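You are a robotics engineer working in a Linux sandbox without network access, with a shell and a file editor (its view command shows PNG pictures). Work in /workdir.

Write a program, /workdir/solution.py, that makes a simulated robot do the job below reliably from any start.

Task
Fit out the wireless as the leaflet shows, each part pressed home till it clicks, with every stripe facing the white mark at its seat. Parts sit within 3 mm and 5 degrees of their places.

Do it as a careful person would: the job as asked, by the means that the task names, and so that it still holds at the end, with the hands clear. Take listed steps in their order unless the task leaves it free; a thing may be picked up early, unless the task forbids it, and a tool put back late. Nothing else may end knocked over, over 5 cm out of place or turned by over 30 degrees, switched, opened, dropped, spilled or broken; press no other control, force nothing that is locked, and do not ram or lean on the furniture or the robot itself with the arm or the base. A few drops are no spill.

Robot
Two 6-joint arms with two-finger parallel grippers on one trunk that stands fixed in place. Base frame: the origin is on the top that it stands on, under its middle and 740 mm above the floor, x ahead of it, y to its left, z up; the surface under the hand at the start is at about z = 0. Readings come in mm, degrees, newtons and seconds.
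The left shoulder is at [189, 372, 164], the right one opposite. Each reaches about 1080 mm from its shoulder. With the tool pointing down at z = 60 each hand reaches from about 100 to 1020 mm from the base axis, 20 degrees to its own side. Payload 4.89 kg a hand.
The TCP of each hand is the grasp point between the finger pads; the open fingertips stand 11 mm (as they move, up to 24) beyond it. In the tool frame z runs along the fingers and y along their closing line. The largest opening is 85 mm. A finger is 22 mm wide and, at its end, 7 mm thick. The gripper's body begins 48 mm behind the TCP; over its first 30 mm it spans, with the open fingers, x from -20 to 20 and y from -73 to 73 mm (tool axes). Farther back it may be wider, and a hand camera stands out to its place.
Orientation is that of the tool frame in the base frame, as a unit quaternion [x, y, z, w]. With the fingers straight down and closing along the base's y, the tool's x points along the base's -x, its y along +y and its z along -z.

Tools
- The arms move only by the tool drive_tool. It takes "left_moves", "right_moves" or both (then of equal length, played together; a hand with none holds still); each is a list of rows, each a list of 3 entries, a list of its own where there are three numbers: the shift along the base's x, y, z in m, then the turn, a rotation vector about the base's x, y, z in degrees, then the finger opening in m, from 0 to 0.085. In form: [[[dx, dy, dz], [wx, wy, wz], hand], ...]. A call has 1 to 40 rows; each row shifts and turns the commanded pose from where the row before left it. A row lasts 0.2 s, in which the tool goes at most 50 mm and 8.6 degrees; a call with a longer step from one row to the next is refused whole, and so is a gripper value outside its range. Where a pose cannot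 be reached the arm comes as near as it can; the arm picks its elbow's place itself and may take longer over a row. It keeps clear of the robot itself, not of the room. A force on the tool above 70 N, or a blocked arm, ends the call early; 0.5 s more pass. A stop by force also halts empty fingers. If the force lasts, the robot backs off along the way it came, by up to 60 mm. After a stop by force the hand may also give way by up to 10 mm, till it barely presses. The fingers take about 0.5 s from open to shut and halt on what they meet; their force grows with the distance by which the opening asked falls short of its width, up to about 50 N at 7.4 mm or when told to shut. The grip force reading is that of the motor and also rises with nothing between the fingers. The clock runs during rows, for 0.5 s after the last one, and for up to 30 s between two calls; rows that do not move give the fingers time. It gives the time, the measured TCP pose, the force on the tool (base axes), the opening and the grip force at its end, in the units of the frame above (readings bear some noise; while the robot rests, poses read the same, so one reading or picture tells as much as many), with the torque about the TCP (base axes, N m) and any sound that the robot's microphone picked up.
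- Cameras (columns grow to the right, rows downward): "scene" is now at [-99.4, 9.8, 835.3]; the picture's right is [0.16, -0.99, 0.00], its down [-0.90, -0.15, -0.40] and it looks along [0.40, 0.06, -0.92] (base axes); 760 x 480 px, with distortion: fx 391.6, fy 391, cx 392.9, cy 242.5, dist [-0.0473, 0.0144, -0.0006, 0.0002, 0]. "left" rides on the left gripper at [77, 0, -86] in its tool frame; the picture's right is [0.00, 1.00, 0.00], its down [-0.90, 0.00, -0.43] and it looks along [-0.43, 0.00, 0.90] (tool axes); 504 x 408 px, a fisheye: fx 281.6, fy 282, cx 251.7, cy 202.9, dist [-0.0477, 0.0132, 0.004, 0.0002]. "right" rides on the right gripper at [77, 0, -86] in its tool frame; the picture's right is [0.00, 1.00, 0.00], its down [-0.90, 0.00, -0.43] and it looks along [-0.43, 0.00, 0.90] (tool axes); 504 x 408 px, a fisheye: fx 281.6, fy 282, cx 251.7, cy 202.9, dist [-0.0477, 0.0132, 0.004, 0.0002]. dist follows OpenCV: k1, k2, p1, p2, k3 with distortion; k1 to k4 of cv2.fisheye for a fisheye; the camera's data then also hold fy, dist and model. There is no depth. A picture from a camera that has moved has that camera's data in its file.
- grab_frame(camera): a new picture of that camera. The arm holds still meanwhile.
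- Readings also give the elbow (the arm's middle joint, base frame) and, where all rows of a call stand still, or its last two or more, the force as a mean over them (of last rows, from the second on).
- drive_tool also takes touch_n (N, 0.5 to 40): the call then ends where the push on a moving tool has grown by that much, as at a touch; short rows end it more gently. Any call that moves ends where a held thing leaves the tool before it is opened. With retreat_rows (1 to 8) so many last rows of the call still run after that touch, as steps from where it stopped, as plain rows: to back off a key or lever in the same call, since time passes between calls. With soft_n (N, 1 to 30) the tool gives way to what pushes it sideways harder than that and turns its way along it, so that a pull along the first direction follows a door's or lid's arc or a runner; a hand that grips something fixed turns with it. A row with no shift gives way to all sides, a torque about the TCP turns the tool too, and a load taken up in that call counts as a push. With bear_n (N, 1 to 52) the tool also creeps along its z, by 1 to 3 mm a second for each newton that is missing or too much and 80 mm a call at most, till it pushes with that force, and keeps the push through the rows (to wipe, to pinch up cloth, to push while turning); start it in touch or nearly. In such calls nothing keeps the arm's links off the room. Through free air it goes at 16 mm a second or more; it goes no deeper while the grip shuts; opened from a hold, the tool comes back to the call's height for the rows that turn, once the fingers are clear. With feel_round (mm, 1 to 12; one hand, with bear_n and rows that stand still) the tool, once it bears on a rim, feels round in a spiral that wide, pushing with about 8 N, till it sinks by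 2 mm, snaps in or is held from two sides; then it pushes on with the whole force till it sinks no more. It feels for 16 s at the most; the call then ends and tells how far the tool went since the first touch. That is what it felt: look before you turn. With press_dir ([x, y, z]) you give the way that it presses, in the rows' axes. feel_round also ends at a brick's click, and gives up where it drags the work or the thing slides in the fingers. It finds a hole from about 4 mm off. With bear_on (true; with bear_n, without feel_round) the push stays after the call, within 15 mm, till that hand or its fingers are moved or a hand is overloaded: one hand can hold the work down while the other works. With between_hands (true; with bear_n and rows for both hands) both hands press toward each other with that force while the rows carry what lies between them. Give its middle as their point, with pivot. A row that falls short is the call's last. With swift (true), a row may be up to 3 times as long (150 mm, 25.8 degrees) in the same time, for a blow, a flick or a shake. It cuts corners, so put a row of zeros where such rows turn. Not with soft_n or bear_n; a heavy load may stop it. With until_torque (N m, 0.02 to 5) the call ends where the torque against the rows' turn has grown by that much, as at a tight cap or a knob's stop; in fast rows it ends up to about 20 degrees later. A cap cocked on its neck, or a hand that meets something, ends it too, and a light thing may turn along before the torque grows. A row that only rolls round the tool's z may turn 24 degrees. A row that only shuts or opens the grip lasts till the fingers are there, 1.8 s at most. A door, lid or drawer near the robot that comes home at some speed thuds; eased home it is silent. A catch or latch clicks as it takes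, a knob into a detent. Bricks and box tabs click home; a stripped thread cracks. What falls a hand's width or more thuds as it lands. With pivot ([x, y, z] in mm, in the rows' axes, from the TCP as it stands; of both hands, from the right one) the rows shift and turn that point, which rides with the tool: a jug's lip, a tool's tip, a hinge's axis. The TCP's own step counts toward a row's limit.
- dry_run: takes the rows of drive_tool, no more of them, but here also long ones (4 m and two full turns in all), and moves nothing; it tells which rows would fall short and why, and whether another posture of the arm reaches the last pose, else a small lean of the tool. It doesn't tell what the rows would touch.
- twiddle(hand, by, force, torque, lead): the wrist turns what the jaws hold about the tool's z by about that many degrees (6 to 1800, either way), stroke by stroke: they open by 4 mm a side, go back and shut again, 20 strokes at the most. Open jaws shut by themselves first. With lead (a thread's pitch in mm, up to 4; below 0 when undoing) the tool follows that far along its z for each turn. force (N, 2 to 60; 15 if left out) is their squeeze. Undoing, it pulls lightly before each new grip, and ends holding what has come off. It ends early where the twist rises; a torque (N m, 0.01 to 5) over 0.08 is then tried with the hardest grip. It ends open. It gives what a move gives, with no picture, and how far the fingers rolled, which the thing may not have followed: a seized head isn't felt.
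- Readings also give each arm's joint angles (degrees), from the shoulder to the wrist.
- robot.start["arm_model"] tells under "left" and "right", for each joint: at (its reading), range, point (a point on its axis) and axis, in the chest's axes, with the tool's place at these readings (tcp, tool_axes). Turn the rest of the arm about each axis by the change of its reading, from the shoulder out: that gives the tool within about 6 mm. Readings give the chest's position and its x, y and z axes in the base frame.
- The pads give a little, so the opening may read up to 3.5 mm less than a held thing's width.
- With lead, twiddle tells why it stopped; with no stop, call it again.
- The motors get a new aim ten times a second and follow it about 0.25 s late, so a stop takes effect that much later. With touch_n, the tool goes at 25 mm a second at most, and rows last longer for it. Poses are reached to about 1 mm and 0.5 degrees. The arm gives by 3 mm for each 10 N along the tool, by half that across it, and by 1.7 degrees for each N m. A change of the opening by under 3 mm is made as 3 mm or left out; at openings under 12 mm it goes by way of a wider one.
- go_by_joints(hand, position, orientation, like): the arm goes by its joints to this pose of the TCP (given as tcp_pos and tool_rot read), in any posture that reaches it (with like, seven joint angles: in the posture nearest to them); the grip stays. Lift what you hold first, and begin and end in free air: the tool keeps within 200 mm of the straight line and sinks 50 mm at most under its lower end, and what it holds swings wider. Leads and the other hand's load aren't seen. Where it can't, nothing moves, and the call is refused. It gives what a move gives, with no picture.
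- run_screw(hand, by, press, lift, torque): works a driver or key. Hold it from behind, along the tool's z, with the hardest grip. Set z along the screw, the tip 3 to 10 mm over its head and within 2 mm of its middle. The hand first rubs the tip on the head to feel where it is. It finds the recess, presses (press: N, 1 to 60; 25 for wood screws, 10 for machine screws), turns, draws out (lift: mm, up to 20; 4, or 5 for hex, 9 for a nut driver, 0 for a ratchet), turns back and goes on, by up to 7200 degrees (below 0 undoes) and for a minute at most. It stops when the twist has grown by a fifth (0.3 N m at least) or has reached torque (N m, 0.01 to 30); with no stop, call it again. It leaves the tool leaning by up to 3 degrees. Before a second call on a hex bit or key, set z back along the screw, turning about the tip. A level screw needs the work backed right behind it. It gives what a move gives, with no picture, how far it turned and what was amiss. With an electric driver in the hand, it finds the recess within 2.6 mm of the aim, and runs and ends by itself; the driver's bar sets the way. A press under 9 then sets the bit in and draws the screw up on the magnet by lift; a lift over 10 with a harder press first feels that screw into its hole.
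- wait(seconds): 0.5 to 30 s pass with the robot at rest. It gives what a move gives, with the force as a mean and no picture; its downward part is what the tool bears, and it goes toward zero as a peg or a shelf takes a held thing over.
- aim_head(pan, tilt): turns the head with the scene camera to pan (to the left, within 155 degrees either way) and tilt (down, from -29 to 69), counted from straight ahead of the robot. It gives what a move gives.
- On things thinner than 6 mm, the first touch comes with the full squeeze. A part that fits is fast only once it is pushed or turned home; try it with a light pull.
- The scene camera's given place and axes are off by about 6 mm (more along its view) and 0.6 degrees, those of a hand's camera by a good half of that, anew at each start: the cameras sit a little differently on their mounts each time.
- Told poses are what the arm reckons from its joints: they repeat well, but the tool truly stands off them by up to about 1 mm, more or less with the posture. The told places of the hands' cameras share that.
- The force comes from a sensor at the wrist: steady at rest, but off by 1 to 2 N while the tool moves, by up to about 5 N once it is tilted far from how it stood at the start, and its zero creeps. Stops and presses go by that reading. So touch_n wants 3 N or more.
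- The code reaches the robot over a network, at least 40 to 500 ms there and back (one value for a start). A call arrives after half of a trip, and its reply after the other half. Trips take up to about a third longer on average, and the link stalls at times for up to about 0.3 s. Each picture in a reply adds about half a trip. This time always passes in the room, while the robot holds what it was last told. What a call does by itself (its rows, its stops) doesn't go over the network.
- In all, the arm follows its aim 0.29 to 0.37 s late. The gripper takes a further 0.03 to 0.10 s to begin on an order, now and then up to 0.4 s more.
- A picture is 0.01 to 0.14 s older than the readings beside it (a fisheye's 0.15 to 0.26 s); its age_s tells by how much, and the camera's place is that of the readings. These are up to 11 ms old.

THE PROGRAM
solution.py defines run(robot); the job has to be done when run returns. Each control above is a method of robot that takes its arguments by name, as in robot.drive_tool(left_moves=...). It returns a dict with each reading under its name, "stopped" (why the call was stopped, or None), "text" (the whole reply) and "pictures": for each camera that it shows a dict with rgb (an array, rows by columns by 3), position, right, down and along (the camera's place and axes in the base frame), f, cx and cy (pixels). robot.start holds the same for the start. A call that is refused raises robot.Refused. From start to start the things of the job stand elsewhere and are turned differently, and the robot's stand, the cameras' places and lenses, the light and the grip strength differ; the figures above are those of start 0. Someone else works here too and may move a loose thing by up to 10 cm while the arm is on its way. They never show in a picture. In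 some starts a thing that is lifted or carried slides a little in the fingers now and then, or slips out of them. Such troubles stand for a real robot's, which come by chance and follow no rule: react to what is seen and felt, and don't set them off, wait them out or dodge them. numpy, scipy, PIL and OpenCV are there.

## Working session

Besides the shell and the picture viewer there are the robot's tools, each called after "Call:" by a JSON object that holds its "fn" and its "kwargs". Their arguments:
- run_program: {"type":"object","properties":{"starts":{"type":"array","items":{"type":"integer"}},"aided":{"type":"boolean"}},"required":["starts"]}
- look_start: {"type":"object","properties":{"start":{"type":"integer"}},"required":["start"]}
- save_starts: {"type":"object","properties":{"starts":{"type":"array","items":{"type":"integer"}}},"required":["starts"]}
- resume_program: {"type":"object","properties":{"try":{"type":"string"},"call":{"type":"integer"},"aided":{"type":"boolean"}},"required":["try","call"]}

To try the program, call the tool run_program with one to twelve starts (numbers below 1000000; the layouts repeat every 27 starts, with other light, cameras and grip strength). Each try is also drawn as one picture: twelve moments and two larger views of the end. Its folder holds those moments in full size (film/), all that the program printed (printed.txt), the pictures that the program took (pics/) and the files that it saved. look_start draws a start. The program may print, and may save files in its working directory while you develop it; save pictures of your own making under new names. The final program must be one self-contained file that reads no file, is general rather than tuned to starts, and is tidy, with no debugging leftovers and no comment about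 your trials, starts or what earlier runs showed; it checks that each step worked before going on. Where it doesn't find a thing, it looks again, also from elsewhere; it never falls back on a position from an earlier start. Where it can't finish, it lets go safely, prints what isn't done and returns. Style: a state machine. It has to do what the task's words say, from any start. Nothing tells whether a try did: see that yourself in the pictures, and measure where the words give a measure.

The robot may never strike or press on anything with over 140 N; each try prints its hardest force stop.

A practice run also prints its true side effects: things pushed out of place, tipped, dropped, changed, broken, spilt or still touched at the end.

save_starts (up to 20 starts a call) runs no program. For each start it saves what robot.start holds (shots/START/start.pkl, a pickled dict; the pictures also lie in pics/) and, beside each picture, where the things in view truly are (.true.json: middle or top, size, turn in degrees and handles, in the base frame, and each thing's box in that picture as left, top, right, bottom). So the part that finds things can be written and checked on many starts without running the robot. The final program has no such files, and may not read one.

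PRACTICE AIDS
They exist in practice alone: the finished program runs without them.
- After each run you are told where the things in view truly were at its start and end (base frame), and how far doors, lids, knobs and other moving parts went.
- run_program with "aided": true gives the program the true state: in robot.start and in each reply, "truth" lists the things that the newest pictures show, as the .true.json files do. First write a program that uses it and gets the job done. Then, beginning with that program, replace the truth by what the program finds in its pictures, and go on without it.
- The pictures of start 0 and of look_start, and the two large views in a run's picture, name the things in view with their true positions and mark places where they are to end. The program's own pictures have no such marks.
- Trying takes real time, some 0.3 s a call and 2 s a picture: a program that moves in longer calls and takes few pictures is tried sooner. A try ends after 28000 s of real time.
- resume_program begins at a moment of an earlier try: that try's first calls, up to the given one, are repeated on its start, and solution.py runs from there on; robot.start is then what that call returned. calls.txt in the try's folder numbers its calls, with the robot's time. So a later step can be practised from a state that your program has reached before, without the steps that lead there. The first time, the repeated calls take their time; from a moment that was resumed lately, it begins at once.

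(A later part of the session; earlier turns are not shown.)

View /workdir/v/a.png

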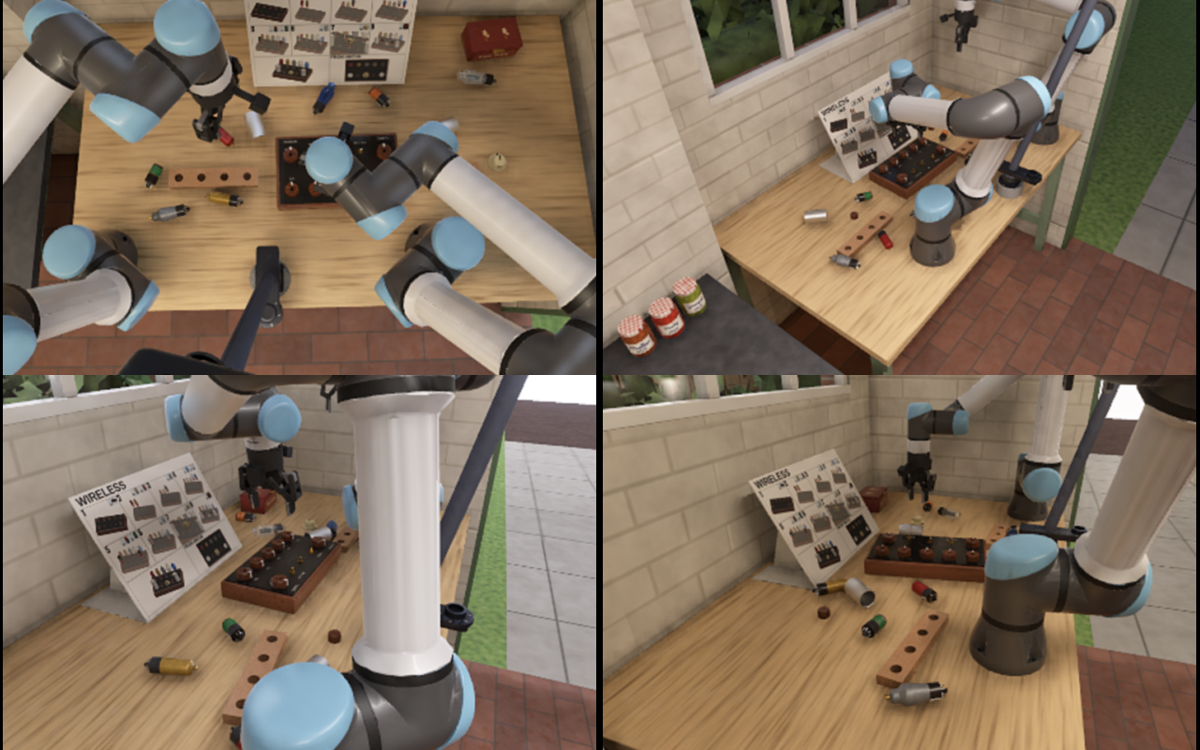

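```bash
cd /workdir && ls && wc -l src/*.py
```

```text
build.py
dev
mont.py
pics
runs
shots
solution.py
src
start0
v
   111 src/a_base.py
   198 src/c_arm.py
   122 src/d_camera.py
   346 src/e_motion.py
   111 src/f_sight.py
   100 src/g_case.py
   261 src/h_parts.py
   194 src/i_bench.py
   158 src/j_grips.py
   125 src/k_lookout.py
   204 src/l_hands.py
   460 src/m_job.py
  2390 total
```

```bash
cd /workdir && cat src/a_base.py src/c_arm.py src/e_motion.py
```

```text
"""Fit out the wireless: five valves, two coils, two cans, the dial and two knobs.

The program is a state machine (class Job). It surveys the bench with the hand cameras and
then takes the parts in the leaflet's order. One hand picks a lying part up and passes it
to the other, which holds it by its top. The free hand's camera measures how the part and
its stripe sit in that grip. The part is lowered into its seat by feel and pressed till it
is heard to click. All lengths are in mm, all angles in degrees.
"""
import heapq
import itertools
from dataclasses import dataclass, replace
from functools import cached_property, lru_cache

import cv2
import numpy as np
from scipy.optimize import least_squares
from scipy.sparse.csgraph import dijkstra
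from scipy.spatial.transform import Rotation

HANDS = ("left", "right")
X, Y, Z = np.eye(3)


# ---------------------------------------------------------------- poses

def unit(v):
    v = np.asarray(v, float)
    return v / (np.linalg.norm(v, axis=-1, keepdims=True) + 1e-12)


def heading(angle):
    """The level direction at this angle from x."""
    a = np.radians(angle)
    return np.stack([np.cos(a), np.sin(a), np.zeros_like(a)], -1)


def bearing(v):
    return np.degrees(np.arctan2(v[..., 1], v[..., 0]))


def wrap(angle):
    return (angle + 180.0) % 360.0 - 180.0


def angle_between(a, b):
    return np.degrees(np.arccos(np.clip(np.sum(unit(a) * unit(b), -1), -1, 1)))


def shift(v):
    pose = np.eye(4)
    pose[:3, 3] = v
    return pose


def turn(rotvec):
    pose = np.eye(4)
    pose[:3, :3] = cv2.Rodrigues(np.radians(np.asarray(rotvec, float)))[0]
    return pose


def spins(angles):
    return np.array([turn(Z * angle) for angle in angles])


def frame(origin, z, x=None):
    """The pose at origin with this z axis, and with its x axis as near to x as can be."""
    z = unit(z)
    if x is None:
        x = X if abs(z[0]) < 0.8 else Y
    y = unit(np.cross(z, x))
    pose = shift(origin)
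    pose[:3, :3] = np.stack([np.cross(y, z), y, z], 1)
    return pose


def upright(origin, yaw):
    return frame(origin, Z, heading(yaw))


def inverse(pose):
    return np.linalg.inv(pose)


def transform(pose, points):
    return np.asarray(points, float) @ pose[:3, :3].T + pose[:3, 3]


def difference(a, b):
    """Shift and rotation vector, in base axes, that lead from pose a to pose b."""
    rotvec = Rotation.from_matrix(b[:3, :3] @ a[:3, :3].T).as_rotvec(degrees=True)
    return b[:3, 3] - a[:3, 3], rotvec


def between(a, b, count):
    """Evenly spaced poses after a, up to b."""
    step, rotvec = difference(a, b)
    poses = np.tile(a, (count, 1, 1))
    for pose, share in zip(poses, np.arange(1, count + 1) / count):
        pose[:3, :3] = turn(rotvec * share)[:3, :3] @ a[:3, :3]
        pose[:3, 3] += step * share
    return poses


def grid(xs, ys, z=0.0):
    """Points on a level grid: a row for each y, a column for each x."""
    return np.stack(np.meshgrid(xs, ys, [z]), -1)[:, :, 0].astype(float)


def leaning(lean, sides):
    """Lines of sight that lean from straight down, so as to look from each of the sides."""
    return -Z * np.cos(np.radians(lean)) - heading(np.asarray(sides, float)) * np.sin(np.radians(lean))


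# ---------------------------------------------------------------- the robot's body

SHOULDER = np.array([60.0, -420.0, 164.0])  # of the right arm; the left is its mirror image
UPPER_ARM, FOREARM, WRIST_SIDE, WRIST_LINK, TOOL_LENGTH = 425.0, 392.0, 134.0, 100.0, 242.0
JOINT_LOW = np.array([-120.0, -70.0, 12.0, -60.0, 16.0, -172.0])
JOINT_HIGH = np.array([120.0, 95.0, 161.0, 230.0, 164.0, 172.0])
JOINT_TRAVEL = np.array([9.0, 10.0, 7.0, 4.0, 4.0, 1.6])  # mm that a degree moves the arm
FULLY_OPEN = 85.0


def mirror(hand, poses):
    flip = np.array([1.0, -1.0 if hand == "left" else 1.0, 1.0, 1.0])
    return poses * flip[:, None] * flip


def arm_chain(q):
    """Joint places, the sideways axis and the tool poses of a right arm at angles q (n x 6)."""
    j1, j2, j3, j4, j5, j6 = np.radians(q).T[..., None]
    out = np.cos(j1) * X + np.sin(j1) * Y
    side = np.cos(j1) * Y - np.sin(j1) * X
    pitch = j2 + j3 - j4
    link = np.cos(pitch) * out - np.sin(pitch) * Z
    elbow = SHOULDER + UPPER_ARM * (np.sin(j2) * out + np.cos(j2) * Z)
    wrist = elbow + FOREARM * (np.sin(j2 + j3) * out + np.cos(j2 + j3) * Z)
    centre = wrist + WRIST_SIDE * side + WRIST_LINK * link
    z = np.cos(j5) * side - np.sin(j5) * (np.sin(pitch) * out + np.cos(pitch) * Z)
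    x = -np.cos(j6) * link - np.sin(j6) * np.cross(z, link)
    poses = np.tile(np.eye(4), (len(q), 1, 1))
    poses[:, :3] = np.stack([x, np.cross(z, x), z, centre + TOOL_LENGTH * z], 2)
    return elbow, wrist, centre, side, poses


def tool_poses(hand, q):
    return mirror(hand, arm_chain(np.atleast_2d(q))[-1])


def joint_angles(hand, poses):
    """Elbow-up joint angles (n x 6) for tool poses; a row is NaN where there are none."""
    poses = mirror(hand, np.reshape(poses, (-1, 4, 4)))
    x, z = poses[:, :3, 0], poses[:, :3, 2]
    centre = poses[:, :3, 3] - TOOL_LENGTH * z - SHOULDER
    with np.errstate(invalid="ignore"):
        reach = np.sqrt(centre[:, 0] ** 2 + centre[:, 1] ** 2 - WRIST_SIDE ** 2)
        j1 = np.radians(wrap(bearing(centre))) - np.arctan2(WRIST_SIDE, reach)
        out = heading(np.degrees(j1))
        side = np.cross(Z, out)
        j5 = np.arccos(np.sum(z * side, 1))
        pitch = np.arctan2(-np.sum(z * out, 1), -z[:, 2])
        link = np.cos(pitch)[:, None] * out - np.sin(pitch)[:, None] * Z
        j6 = np.arctan2(-np.sum(x * np.cross(z, link), 1), -np.sum(x * link, 1))
        far, high = reach - WRIST_LINK * np.cos(pitch), centre[:, 2] + WRIST_LINK * np.sin(pitch)
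        j3 = np.arccos((far ** 2 + high ** 2 - UPPER_ARM ** 2 - FOREARM ** 2) / (2 * UPPER_ARM * FOREARM))
        j2 = np.arctan2(far, high) - np.arctan2(FOREARM * np.sin(j3), UPPER_ARM + FOREARM * np.cos(j3))
    q = np.degrees(np.stack([j1, j2, j3, j2 + j3 - pitch, j5, j6], 1))
    q[~(np.all((q >= JOINT_LOW) & (q <= JOINT_HIGH), 1) & (reach > 40))] = np.nan
    return q


def beads(a, b, count, radius):
    """Balls (x, y, z, radius) in a row from a to b."""
    share = np.linspace(0, 1, count)[:, None]
    centres = np.asarray(a, float)[..., None, :] * (1 - share) + np.asarray(b, float)[..., None, :] * share
    return np.concatenate([centres, np.full(centres.shape[:-1] + (1,), radius)], -1)


def link_balls(hand, q):
    """Balls that fill the arm's links (n x k x 4); the first NEAR_LINKS end at the elbow."""
    elbow, wrist, centre, side, poses = arm_chain(np.atleast_2d(q))
    z = poses[:, :3, 2]
    balls = np.concatenate([
        beads(SHOULDER + 60 * side, SHOULDER + 158 * side, 3, 62),
        beads(SHOULDER + 138 * side, elbow + 138 * side, 10, 53),
        beads(elbow + 27 * side, elbow + 162 * side, 4, 60),
        beads(elbow + 7 * side, wrist + 7 * side, 10, 42),
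        beads(wrist - 13 * side, wrist + (WRIST_SIDE + 8) * side, 5, 45),
        beads(wrist + WRIST_SIDE * side, centre, 4, 43),
        beads(centre - 26 * z, centre + 100 * z, 5, 44)], 1)
    return balls * [1, -1 if hand == "left" else 1, 1, 1]


NEAR_LINKS, FAR_LINKS, ALL_LINKS = 13, 24, 41


def fingertip(width):
    """How far the fingertips stand beyond the TCP at this opening."""
    return 11.0 + np.sqrt(57.15 ** 2 - (width / 2 - 4.9) ** 2) - 43.04


@lru_cache(200)
def hand_balls(width):
    """Balls that fill the gripper and its camera, in the tool frame."""
    tip, inner = fingertip(width), width / 2
    knuckle = np.array([0, inner + 25.7, tip - 51])
    finger = [beads([x, inner + 3.5, tip - 3.5], [x, inner + 3.5, tip - 34], 6, 3.5) for x in (-7.8, -2.6, 2.6, 7.8)]
    for x in (-3.5, 3.5):
        finger.append(beads([x, inner + 8, tip - 11], [x, inner + 8, tip - 32], 4, 5.6))
        finger.append(beads([x, inner + 13, tip - 39], knuckle + 2 * x * X, 3, 6.5))
        finger.append(beads(knuckle + 2 * x * X, [2 * x, 62, -88], 5, 10.0))
        finger.append(beads([3 * x, inner + 10, tip - 46], [3 * x, 13, -75], 4, 8.0))
    finger = np.concatenate(finger)
    body = [beads([0, -28, -70], [0, 28, -70], 3, 22.0), beads([0, -45, -92], [0, 45, -92], 2, 20.0),
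            beads([0, 0, -104], [0, 0, -135], 2, 42.0), beads([42, 0, -135], [78, 0, -105], 3, 16.0),
            beads([80, 0, -96], [80, 0, -96], 1, 23.0), beads([-40, 0, -128], [-40, 0, -128], 1, 18.0)]
    return np.concatenate([finger, finger * [1, -1, 1, 1]] + body)


def place_balls(poses, balls):
    """Balls given in a frame, for each pose of that frame (n x k x 4)."""
    poses = np.reshape(poses, (-1, 4, 4))
    centres = balls[:, :3] @ poses[:, :3, :3].transpose(0, 2, 1) + poses[:, None, :3, 3]
    return np.concatenate([centres, np.broadcast_to(balls[:, 3:], centres.shape[:2] + (1,))], 2)


def bounds(balls):
    return (balls[..., :3] - balls[..., 3:]).min(-2), (balls[..., :3] + balls[..., 3:]).max(-2)


def near_balls(balls, others, far):
    """Those of the balls (n x k x 4) that come near the others in any of the n arrangements."""
    low, high = bounds(others)
    reach = balls[..., 3:] + far
    near = (balls[..., :3] > low[:, None] - reach) & (balls[..., :3] < high[:, None] + reach)
    return balls[:, near.all(2).any(0)]


def ball_gap(a, b, far=60.0):
    """The least gap (up to far) between two sets of balls (n x k x 4; n may be 1), for each n."""
    count = max(len(a), len(b))
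    a, b = near_balls(a, b, far), near_balls(b, a, far)
    gap = np.full(count, far)
    if a.size and b.size:
        a, b = (np.broadcast_to(c.astype(np.float32), (count,) + c.shape[1:]) for c in (a, b))
        size = max(1, 500000 // (a.shape[1] * b.shape[1]))
        for i in range(0, count, size):
            p, q = a[i:i + size], b[i:i + size]
            square = (np.sum(p[..., :3] ** 2, 2)[..., None] + np.sum(q[..., :3] ** 2, 2)[:, None]
                      - 2 * p[..., :3] @ q[..., :3].transpose(0, 2, 1))
            gap[i:i + size] = (np.sqrt(np.abs(square)) - p[..., 3:] - q[:, None, :, 3]).min((1, 2))
    return np.minimum(gap, far)


@dataclass
class Solid:
    """A box, or a cylinder along z, about the origin of its pose."""
    pose: np.ndarray
    half: tuple
    round: bool = False

    def distance(self, points):
        p = np.abs((points - self.pose[:3, 3]) @ self.pose[:3, :3])
        if self.round:
            p = np.stack([np.hypot(p[..., 0], p[..., 1]), p[..., 2]], -1) - self.half[1:]
        else:
            p = p - self.half
        return np.linalg.norm(np.maximum(p, 0), axis=-1) + np.minimum(p.max(-1), 0)

    def hides(self, eye, points):
        """Whether the box stands between the eye and the points."""
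        start = (points - self.pose[:3, 3]) @ self.pose[:3, :3]
        way = (eye - points) @ self.pose[:3, :3] + 1e-9
        middle, spread = -start / way, np.abs(self.half / way)
        enter, leave = (middle - spread).max(-1), (middle + spread).min(-1)
        return (enter < leave) & (leave > 0) & (enter < 1)


def box(pose, centre, size):
    return Solid(pose @ shift(centre), tuple(np.array(size) / 2))


def cylinder(pose, low, high, radius):
    return Solid(pose @ shift(Z * (low + high) / 2), (radius, radius, (high - low) / 2), True)


def solid_gap(balls, solids, far=60.0):
    """The least gap (up to far) between balls (n x k x 4) and solids, for each n."""
    gap = np.full(len(balls), far)
    low, high = bounds(balls)
    for solid in solids:
        centre, extent = solid.pose[:3, 3], np.abs(solid.pose[:3, :3]) @ solid.half
        near = np.all((low < centre + extent + far) & (high > centre - extent - far), 1)
        if near.any():
            gaps = solid.distance(balls[near, :, :3]) - balls[near, :, 3]
            gap[near] = np.minimum(gap[near], gaps.min(1))
    return gap


def column(hand):
    foot = shift([SHOULDER[0], SHOULDER[1] * (-1 if hand == "left" else 1), 0])
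    return [cylinder(foot, 0, 100, 76), cylinder(foot, 0, 240, 62)]


MAST = [cylinder(np.eye(4), 0, 30, 40), cylinder(frame([10, 0, 0], [-0.23, 0, 1]), 0, 880, 25)]


COLUMN_BALLS = np.concatenate([beads([60, y, 25], [60, y, 190], 7, 60) for y in (-420, 420)]
                              + [beads([15, 0, 30], [-60, 0, 400], 9, 38)])


# ---------------------------------------------------------------- moving

class Trouble(Exception):
    """A step did not work out."""


class Lost(Trouble):
    """A part is not where it was thought to be."""


class NoWay(Trouble):
    """No free way leads to a pose; nothing has been run into."""


NO_BALLS = np.zeros((0, 4))
TRANSIT_GAP, ARMS_GAP = 25.0, 32.0
GIVE = 0.43  # mm that an arm gives for each newton of a downward push
HARDEST_PUSH = 52.0
CRAMPED = np.array([10, 10, 10, 10, 25, 6])  # degrees from the limits
PARKED = np.array([[j1, j2, j3, j2 + j3, 90.0, 0.0] for j1 in range(-60, 81, 20)
                   for j2 in (-25, -10, 5, 20) for j3 in (50, 70, 90, 105) if j2 + j3 < 95])


class Arm:
    """What is known of one arm: its readings, the opening it was told and what it holds."""

    def __init__(self, hand, start):
        self.hand, self.other = hand, None
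        self.read(start)
        self.opening, self.load = FULLY_OPEN, NO_BALLS
        self.shunned = []  # postures to which no way was found
        self.caution = 0.0  # added to the margins once the arm has fallen short
        self.camera = Camera(start["pictures"][hand], self.pose)
        self.side = 1 if hand == "left" else -1

    def read(self, reply):
        self.pose = shift(reply[self.hand + "_tcp_pos"])
        self.pose[:3, :3] = Rotation.from_quat(reply[self.hand + "_tool_rot"]).as_matrix()
        self.q = np.delete(np.array(reply[self.hand + "_joint angles"], float), 2)
        self.width = float(np.clip(reply[self.hand + "_width"], 0, FULLY_OPEN))
        self.force = np.array(reply[self.hand + "_wrist_force"], float)
        self.torque = np.array(reply[self.hand + "_torque"], float)

    @property
    def roll(self):
        """How far the last joint is turned about the tool's z."""
        return -self.side * self.q[5]

    def tool_balls(self):
        return np.concatenate([hand_balls(self.width), self.load])

    def balls(self, q=None, tool=None):
        """The links and the hand with its load, as they stand or at each row of q."""
        poses = self.pose if q is None else tool_poses(self.hand, q)
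        tool = place_balls(poses, self.tool_balls() if tool is None else tool)
        return np.concatenate([link_balls(self.hand, self.q if q is None else q), tool], 1)

    def spare_room(self, balls, solids):
        """Room beyond the margins that the links need to all else, and the hand to the robot's body."""
        links, tool = balls[:, :ALL_LINKS], balls[:, ALL_LINKS:]
        own = column(self.hand)
        to_robot = np.min([ball_gap(tool, links[:, :NEAR_LINKS]) - 25,
                           ball_gap(links[:, FAR_LINKS + 3:], links[:, :NEAR_LINKS - 3]) - 25,
                           solid_gap(links[:, FAR_LINKS:], own) - 28, solid_gap(tool, own) - 21,
                           solid_gap(balls, column(self.other.hand) + MAST) - 22], 0)
        return np.minimum(to_robot - self.caution, solid_gap(links[:, 3:], solids) - 15)

    def travel_cost(self, q):
        """The length of the way to each posture, with an extra for those near the joints' limits."""
        spare = np.minimum(q - JOINT_LOW, JOINT_HIGH - q)
        return np.linalg.norm((q - self.q) * JOINT_TRAVEL, axis=-1) + 25 * np.maximum(CRAMPED - spare, 0).sum(-1)

    def reach(self, poses, back=0.0):
        """Joint angles for the poses; NaN unless the hand can also draw back from them by so much."""
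        q = joint_angles(self.hand, poses)
        if back:
            q[~(np.abs(joint_angles(self.hand, poses @ shift(-Z * back)) - q).max(1) < 60)] = np.nan
        for posture in self.shunned:
            q[np.abs(q - posture)[:, :5].max(1) < 12] = np.nan
        return q

    def fits(self, q, solids, gap, tool=None):
        """Whether the arm has room at each posture, with this gap round its hand."""
        balls = self.balls(q, tool)
        return (self.spare_room(balls, solids) > 0) & (solid_gap(balls[:, ALL_LINKS:], solids) > gap)


def in_order(costs, test, most=1500):
    """The indices that pass the test, the cheapest first; the test is given them in batches."""
    order = np.argsort(costs)[:min(most, np.isfinite(costs).sum())]
    for first in range(0, len(order), 40):
        batch = order[first:first + 40]
        yield from batch[test(batch)]


def joint_line(a, b, step):
    count = max(1, int(np.ceil(np.linalg.norm((b - a) * JOINT_TRAVEL) / step)))
    return a + np.arange(1, count + 1)[:, None] / count * (b - a)


def pose_line(a, b, step=45.0):
    move, rotvec = difference(a, b)
    return between(a, b, max(1, int(np.ceil(max(np.linalg.norm(move) / step, np.linalg.norm(rotvec) / 8)))))


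def as_rows(start, poses):
    """Steps (shift, turn) that lead through the poses, each as long as a row may be."""
    steps, last = [], start
    for pose, following in zip(poses, list(poses[1:]) + [None]):
        if following is not None:
            move, rotvec = difference(last, following)
            if np.linalg.norm(move) < 45 and np.linalg.norm(rotvec) < 8:
                continue
        for part in pose_line(last, pose):
            steps.append(difference(last, part))
            last = part
    return steps


class Body:
    """The two arms: reads them, plans their ways past the things on the bench, and drives them."""

    def __init__(self, robot, bench):
        self.robot, self.bench = robot, bench
        self.left, self.right = self.arms = [Arm(hand, robot.start) for hand in HANDS]
        self.left.other, self.right.other = self.right, self.left
        self.rng = np.random.default_rng(0)
        self.stopped, self.heard = None, ""

    def run_rows(self, arm, steps, rest=2, **options):
        """Plays the steps, then rests. Returns whether they ran to their end."""
        steps = list(steps) + [(np.zeros(3), np.zeros(3))] * rest
        rows = [[(move / 1000).tolist(), rotvec.tolist(), arm.opening / 1000] for move, rotvec in steps]
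        for first in range(0, len(rows), 40):
            reply = self.robot.drive_tool(**{arm.hand + "_moves": rows[first:first + 40]}, **options)
            for each in self.arms:
                each.read(reply)
            self.stopped = reply["stopped"]
            self.heard += str(reply.get("heard") or "")
            for each in self.arms:
                if len(each.load) and each.width < 8:
                    each.load = NO_BALLS
                    raise Trouble(f"a part slipped out of the {each.hand} hand")
            if self.stopped:
                return False
        return True

    def clicked(self):
        return "snap" in self.heard or "click" in self.heard

    def follow(self, arm, poses, rest=2, **options):
        """Drives through the poses; anything that keeps the hand from the last is trouble."""
        if not self.run_rows(arm, as_rows(arm.pose, poses), rest, **options):
            raise Trouble(f"the {arm.hand} arm was stopped: {self.stopped}")
        move, rotvec = difference(arm.pose, poses[-1])
        if np.linalg.norm(move) > 8 or np.linalg.norm(rotvec) > 4:
            arm.caution = min(arm.caution + 8, 24)
            raise NoWay(f"the {arm.hand} arm fell short")

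    def glide(self, arm, goal, rest=2, **options):
        self.follow(arm, pose_line(arm.pose, goal), rest, **options)

    def settle(self, arm, goal):
        """Takes out what is left of the way to a pose."""
        move, rotvec = difference(arm.pose, goal)
        if np.linalg.norm(move) > 0.4 or np.linalg.norm(rotvec) > 0.25:
            self.glide(arm, goal)

    def feel(self, arm, goal, force):
        """Goes slowly toward a pose. Returns whether a touch ended the way."""
        return not self.run_rows(arm, as_rows(arm.pose, pose_line(arm.pose, goal, 20)), touch_n=force)

    def push_home(self, arm, free, most_way):
        """Pushes down harder and harder, yielding sideways, till a click. Free is the force read in free air.

        Returns whether it clicked; it gives up once the hand has sunk by most_way, or at the hardest push.
        """
        top = arm.pose[2, 3]
        while not self.clicked() and arm.force[2] - free[2] < HARDEST_PUSH and top - arm.pose[2, 3] < most_way:
            step = np.append(np.clip(0.05 * (arm.force - free)[:2], -0.4, 0.4), -2.0)
            if not self.run_rows(arm, [(step, np.zeros(3))] * 2, rest=1):
                break
            print('  push', round(arm.pose[2, 3] - top, 1), arm.force, self.heard)  # DEV
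        self.ease_off(arm, free)
        return self.clicked()

    def ease_off(self, arm, free):
        """Raises the hand till it no longer pushes down."""
        self.run_rows(arm, [(Z * (GIVE * max(arm.force[2] - free[2], 0) + 0.4), np.zeros(3))], rest=2)

    def swivel(self, arm, axis, angle, step=4.0, **options):
        """Turns the hand about the upright through a point. Returns whether it got all the way."""
        turns = spins(np.linspace(0, angle, int(np.ceil(abs(angle) / step)) + 1))
        poses = shift(axis) @ turns @ shift(-axis) @ arm.pose
        return self.run_rows(arm, [difference(a, b) for a, b in zip(poses, poses[1:])], **options)

    def roll(self, arm, angle):
        """Rolls the hand to this angle of its last joint."""
        by = angle - arm.roll
        count = int(np.ceil(abs(by) / 20))
        if count and not self.run_rows(arm, [(np.zeros(3), arm.pose[:3, 2] * by / count)] * count, 3):
            raise Trouble(f"the {arm.hand} hand was stopped: {self.stopped}")

    def set_opening(self, arm, opening):
        opening = float(np.clip(opening, 0, FULLY_OPEN))
        if abs(opening - arm.opening) > 0.5:
            arm.opening = opening
            self.run_rows(arm, [], rest=3)

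    def look(self, arm):
        picture = self.robot.grab_frame(camera=arm.hand)["pictures"][arm.hand]
        return View(arm.camera, picture, np.concatenate([each.balls(tool=hand_balls(each.width))[0] for each in self.arms]))

    def route(self, arm, goal, mind_other):
        """Joint angles along a free way to the goal's, or None. The margins are less only near a tight end."""
        solids, tool, other = self.bench.solids(), arm.tool_balls(), arm.other.balls()

        def gaps(q):
            balls = arm.balls(q, tool)
            return np.stack([arm.spare_room(balls, solids), solid_gap(balls[:, ALL_LINKS:], solids),
                             ball_gap(balls, other) if mind_other else np.full(len(q), 60.0)], 1)

        ends = np.array([arm.q, goal])
        at_ends, margins = gaps(ends) - 2, [0.0, TRANSIT_GAP, ARMS_GAP + arm.caution]
        for widening in (0.08, 0.0):
            def free(q):
                away = np.linalg.norm((q[:, None] - ends) * JOINT_TRAVEL, axis=2, keepdims=True)
                return np.all(gaps(q) >= np.minimum(margins, (at_ends + widening * away).min(1)), 1)

            way = self.find_way(arm, goal, free)
            if way is not None:
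                return way
        return None

    def find_way(self, arm, goal, free):
        """The straight way by the joints, or else the shortest detour, whose postures are all free; or None."""
        direct = joint_line(arm.q, goal, 30)
        if free(direct).all():
            return direct
        nodes = self.waypoints(arm, goal)
        nodes = np.concatenate([[arm.q, goal], nodes[free(nodes)]])
        lengths = np.linalg.norm((nodes[:, None] - nodes) * JOINT_TRAVEL, axis=2) + 60
        lengths[0, 1] = lengths[1, 0] = np.inf
        passed = set()
        for _ in range(120):
            before = dijkstra(lengths, indices=1, return_predecessors=True)[1]
            if before[0] < 0:
                break
            chain = [0]
            while chain[-1] != 1:
                chain.append(before[chain[-1]])
            for a, b in zip(chain, chain[1:]):
                if (a, b) not in passed:
                    if not free(joint_line(nodes[a], nodes[b], 30)).all():
                        lengths[a, b] = lengths[b, a] = np.inf
                        break
                    passed.add((a, b))
            else:
                return np.concatenate([joint_line(nodes[a], nodes[b], 30) for a, b in zip(chain, chain[1:])])
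        return None

    def waypoints(self, arm, goal):
        """Postures that a detour may pass: the ends and the way between them, raised and scattered."""
        shares = np.concatenate([[0, 0, 0, 1, 1, 1], self.rng.uniform(0, 1, 60)])[:, None]
        q = arm.q + shares * (goal - arm.q)
        q[6:] += self.rng.normal(0, 1, (60, 6)) * [12, 8, 8, 10, 8, 15]
        poses = tool_poses(arm.hand, q)
        poses[:, 2, 3] += np.concatenate([[50, 120, 220] * 2, self.rng.uniform(0, 220, 60)])
        q = joint_angles(arm.hand, poses)
        return q[~np.isnan(q[:, 0])]

    def go_along(self, arm, way, last, rest):
        fine = np.concatenate([joint_line(a, b, 8) for a, b in zip([arm.q, *way], way)])
        poses = tool_poses(arm.hand, fine)
        poses[-1] = poses[-1] if last is None else last
        self.follow(arm, poses, rest)

    def make_way(self, arm, balls):
        """Parks the arm clear of the balls (n x k x 4), unless it is clear of them already."""
        balls = balls[::max(1, len(balls) // 12)][None, :, :].reshape(1, -1, 4)
        if ball_gap(arm.balls(), balls, 80.0)[0] >= 48 + arm.other.caution:
            return
        parked = PARKED.copy()
        parked[:, 5] = arm.q[5]
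        places, solids = arm.balls(parked), self.bench.solids()
        gap = np.minimum(ball_gap(places, balls, 80.0), ball_gap(places, arm.other.balls(), 80.0))
        fits = (arm.spare_room(places, solids) > 0) & (solid_gap(places[:, ALL_LINKS:], solids) > TRANSIT_GAP)
        cost = np.where(fits & (gap > ARMS_GAP), arm.travel_cost(parked) - 30 * gap, np.inf)
        for best in np.argsort(cost)[:3]:
            way = self.route(arm, parked[best], True) if np.isfinite(cost[best]) else None
            if way is not None:
                return self.go_along(arm, way, None, 1)

    def travel(self, arm, goal, rest=2, keep_other=False, then=None):
        """Goes to a pose by a free way. The other arm makes way, also for the poses in then, unless it is kept."""
        q = joint_angles(arm.hand, goal)[0]
        way = None if np.isnan(q[0]) else self.route(arm, q, keep_other)
        if way is not None and not keep_other:
            swept = arm.balls(way)
            later = [] if then is None else [arm.balls(joint_angles(arm.hand, then))]
            self.make_way(arm.other, np.concatenate([swept[::-1]] + later))
            gaps = ball_gap(swept, arm.other.balls())
            if gaps.min() < ARMS_GAP + arm.caution:
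                way = self.route(arm, q, True) if gaps[-1] > TRANSIT_GAP else None
        if way is None:
            arm.shunned += [] if keep_other else [q]
            raise NoWay(f"no free way for the {arm.hand} arm")
        self.go_along(arm, way, goal, rest)

    def travel_to_any(self, goals, **options):
        """Goes to the first of the goals (arm, pose) to which there is a way, and returns that arm."""
        for arm, pose in itertools.islice(goals, 6):
            try:
                self.travel(arm, pose, **options)
                return arm
            except NoWay:
                continue
        raise NoWay("no place to go to can be reached")

    def viewpoints(self, arms, target, distances, sights, costs=0.0, clear_of=None):
        """Arms and poses that show the target along one of the sights, the handiest first.

        The costs go with the sights. With clear_of, hand and sight keep clear of those balls.
        """
        yaws, solids = np.arange(0, 360, 24), self.bench.solids()
        costs = np.tile(np.repeat(np.broadcast_to(costs, len(sights)), len(yaws)), len(distances))

        def options(arm):
            poses = arm.camera.aims(target, distances, sights, yaws)
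            q, eyes = arm.reach(poses), (poses @ arm.camera.mount)[:, :3, 3]

            def test(batch):
                balls, out = arm.balls(q[batch]), eyes[batch] - target
                sight = beads(target + 45 * unit(out), target + 0.7 * out, 6, 14)
                good = arm.fits(q[batch], solids, TRANSIT_GAP - 5) & (ball_gap(sight, balls[:, :ALL_LINKS]) > 10)
                good &= solid_gap(sight, column("left") + column("right") + MAST + self.bench.tall_things()) > 0
                if clear_of is not None:
                    good &= (ball_gap(balls, clear_of[None]) > ARMS_GAP + arm.caution) & (ball_gap(sight, clear_of[None]) > 0)
                return good

            total = arm.travel_cost(q) + costs
            return ((total[i], arm.hand, i, arm, poses[i]) for i in in_order(total, test))

        return (option[-2:] for option in heapq.merge(*map(options, arms)))
```

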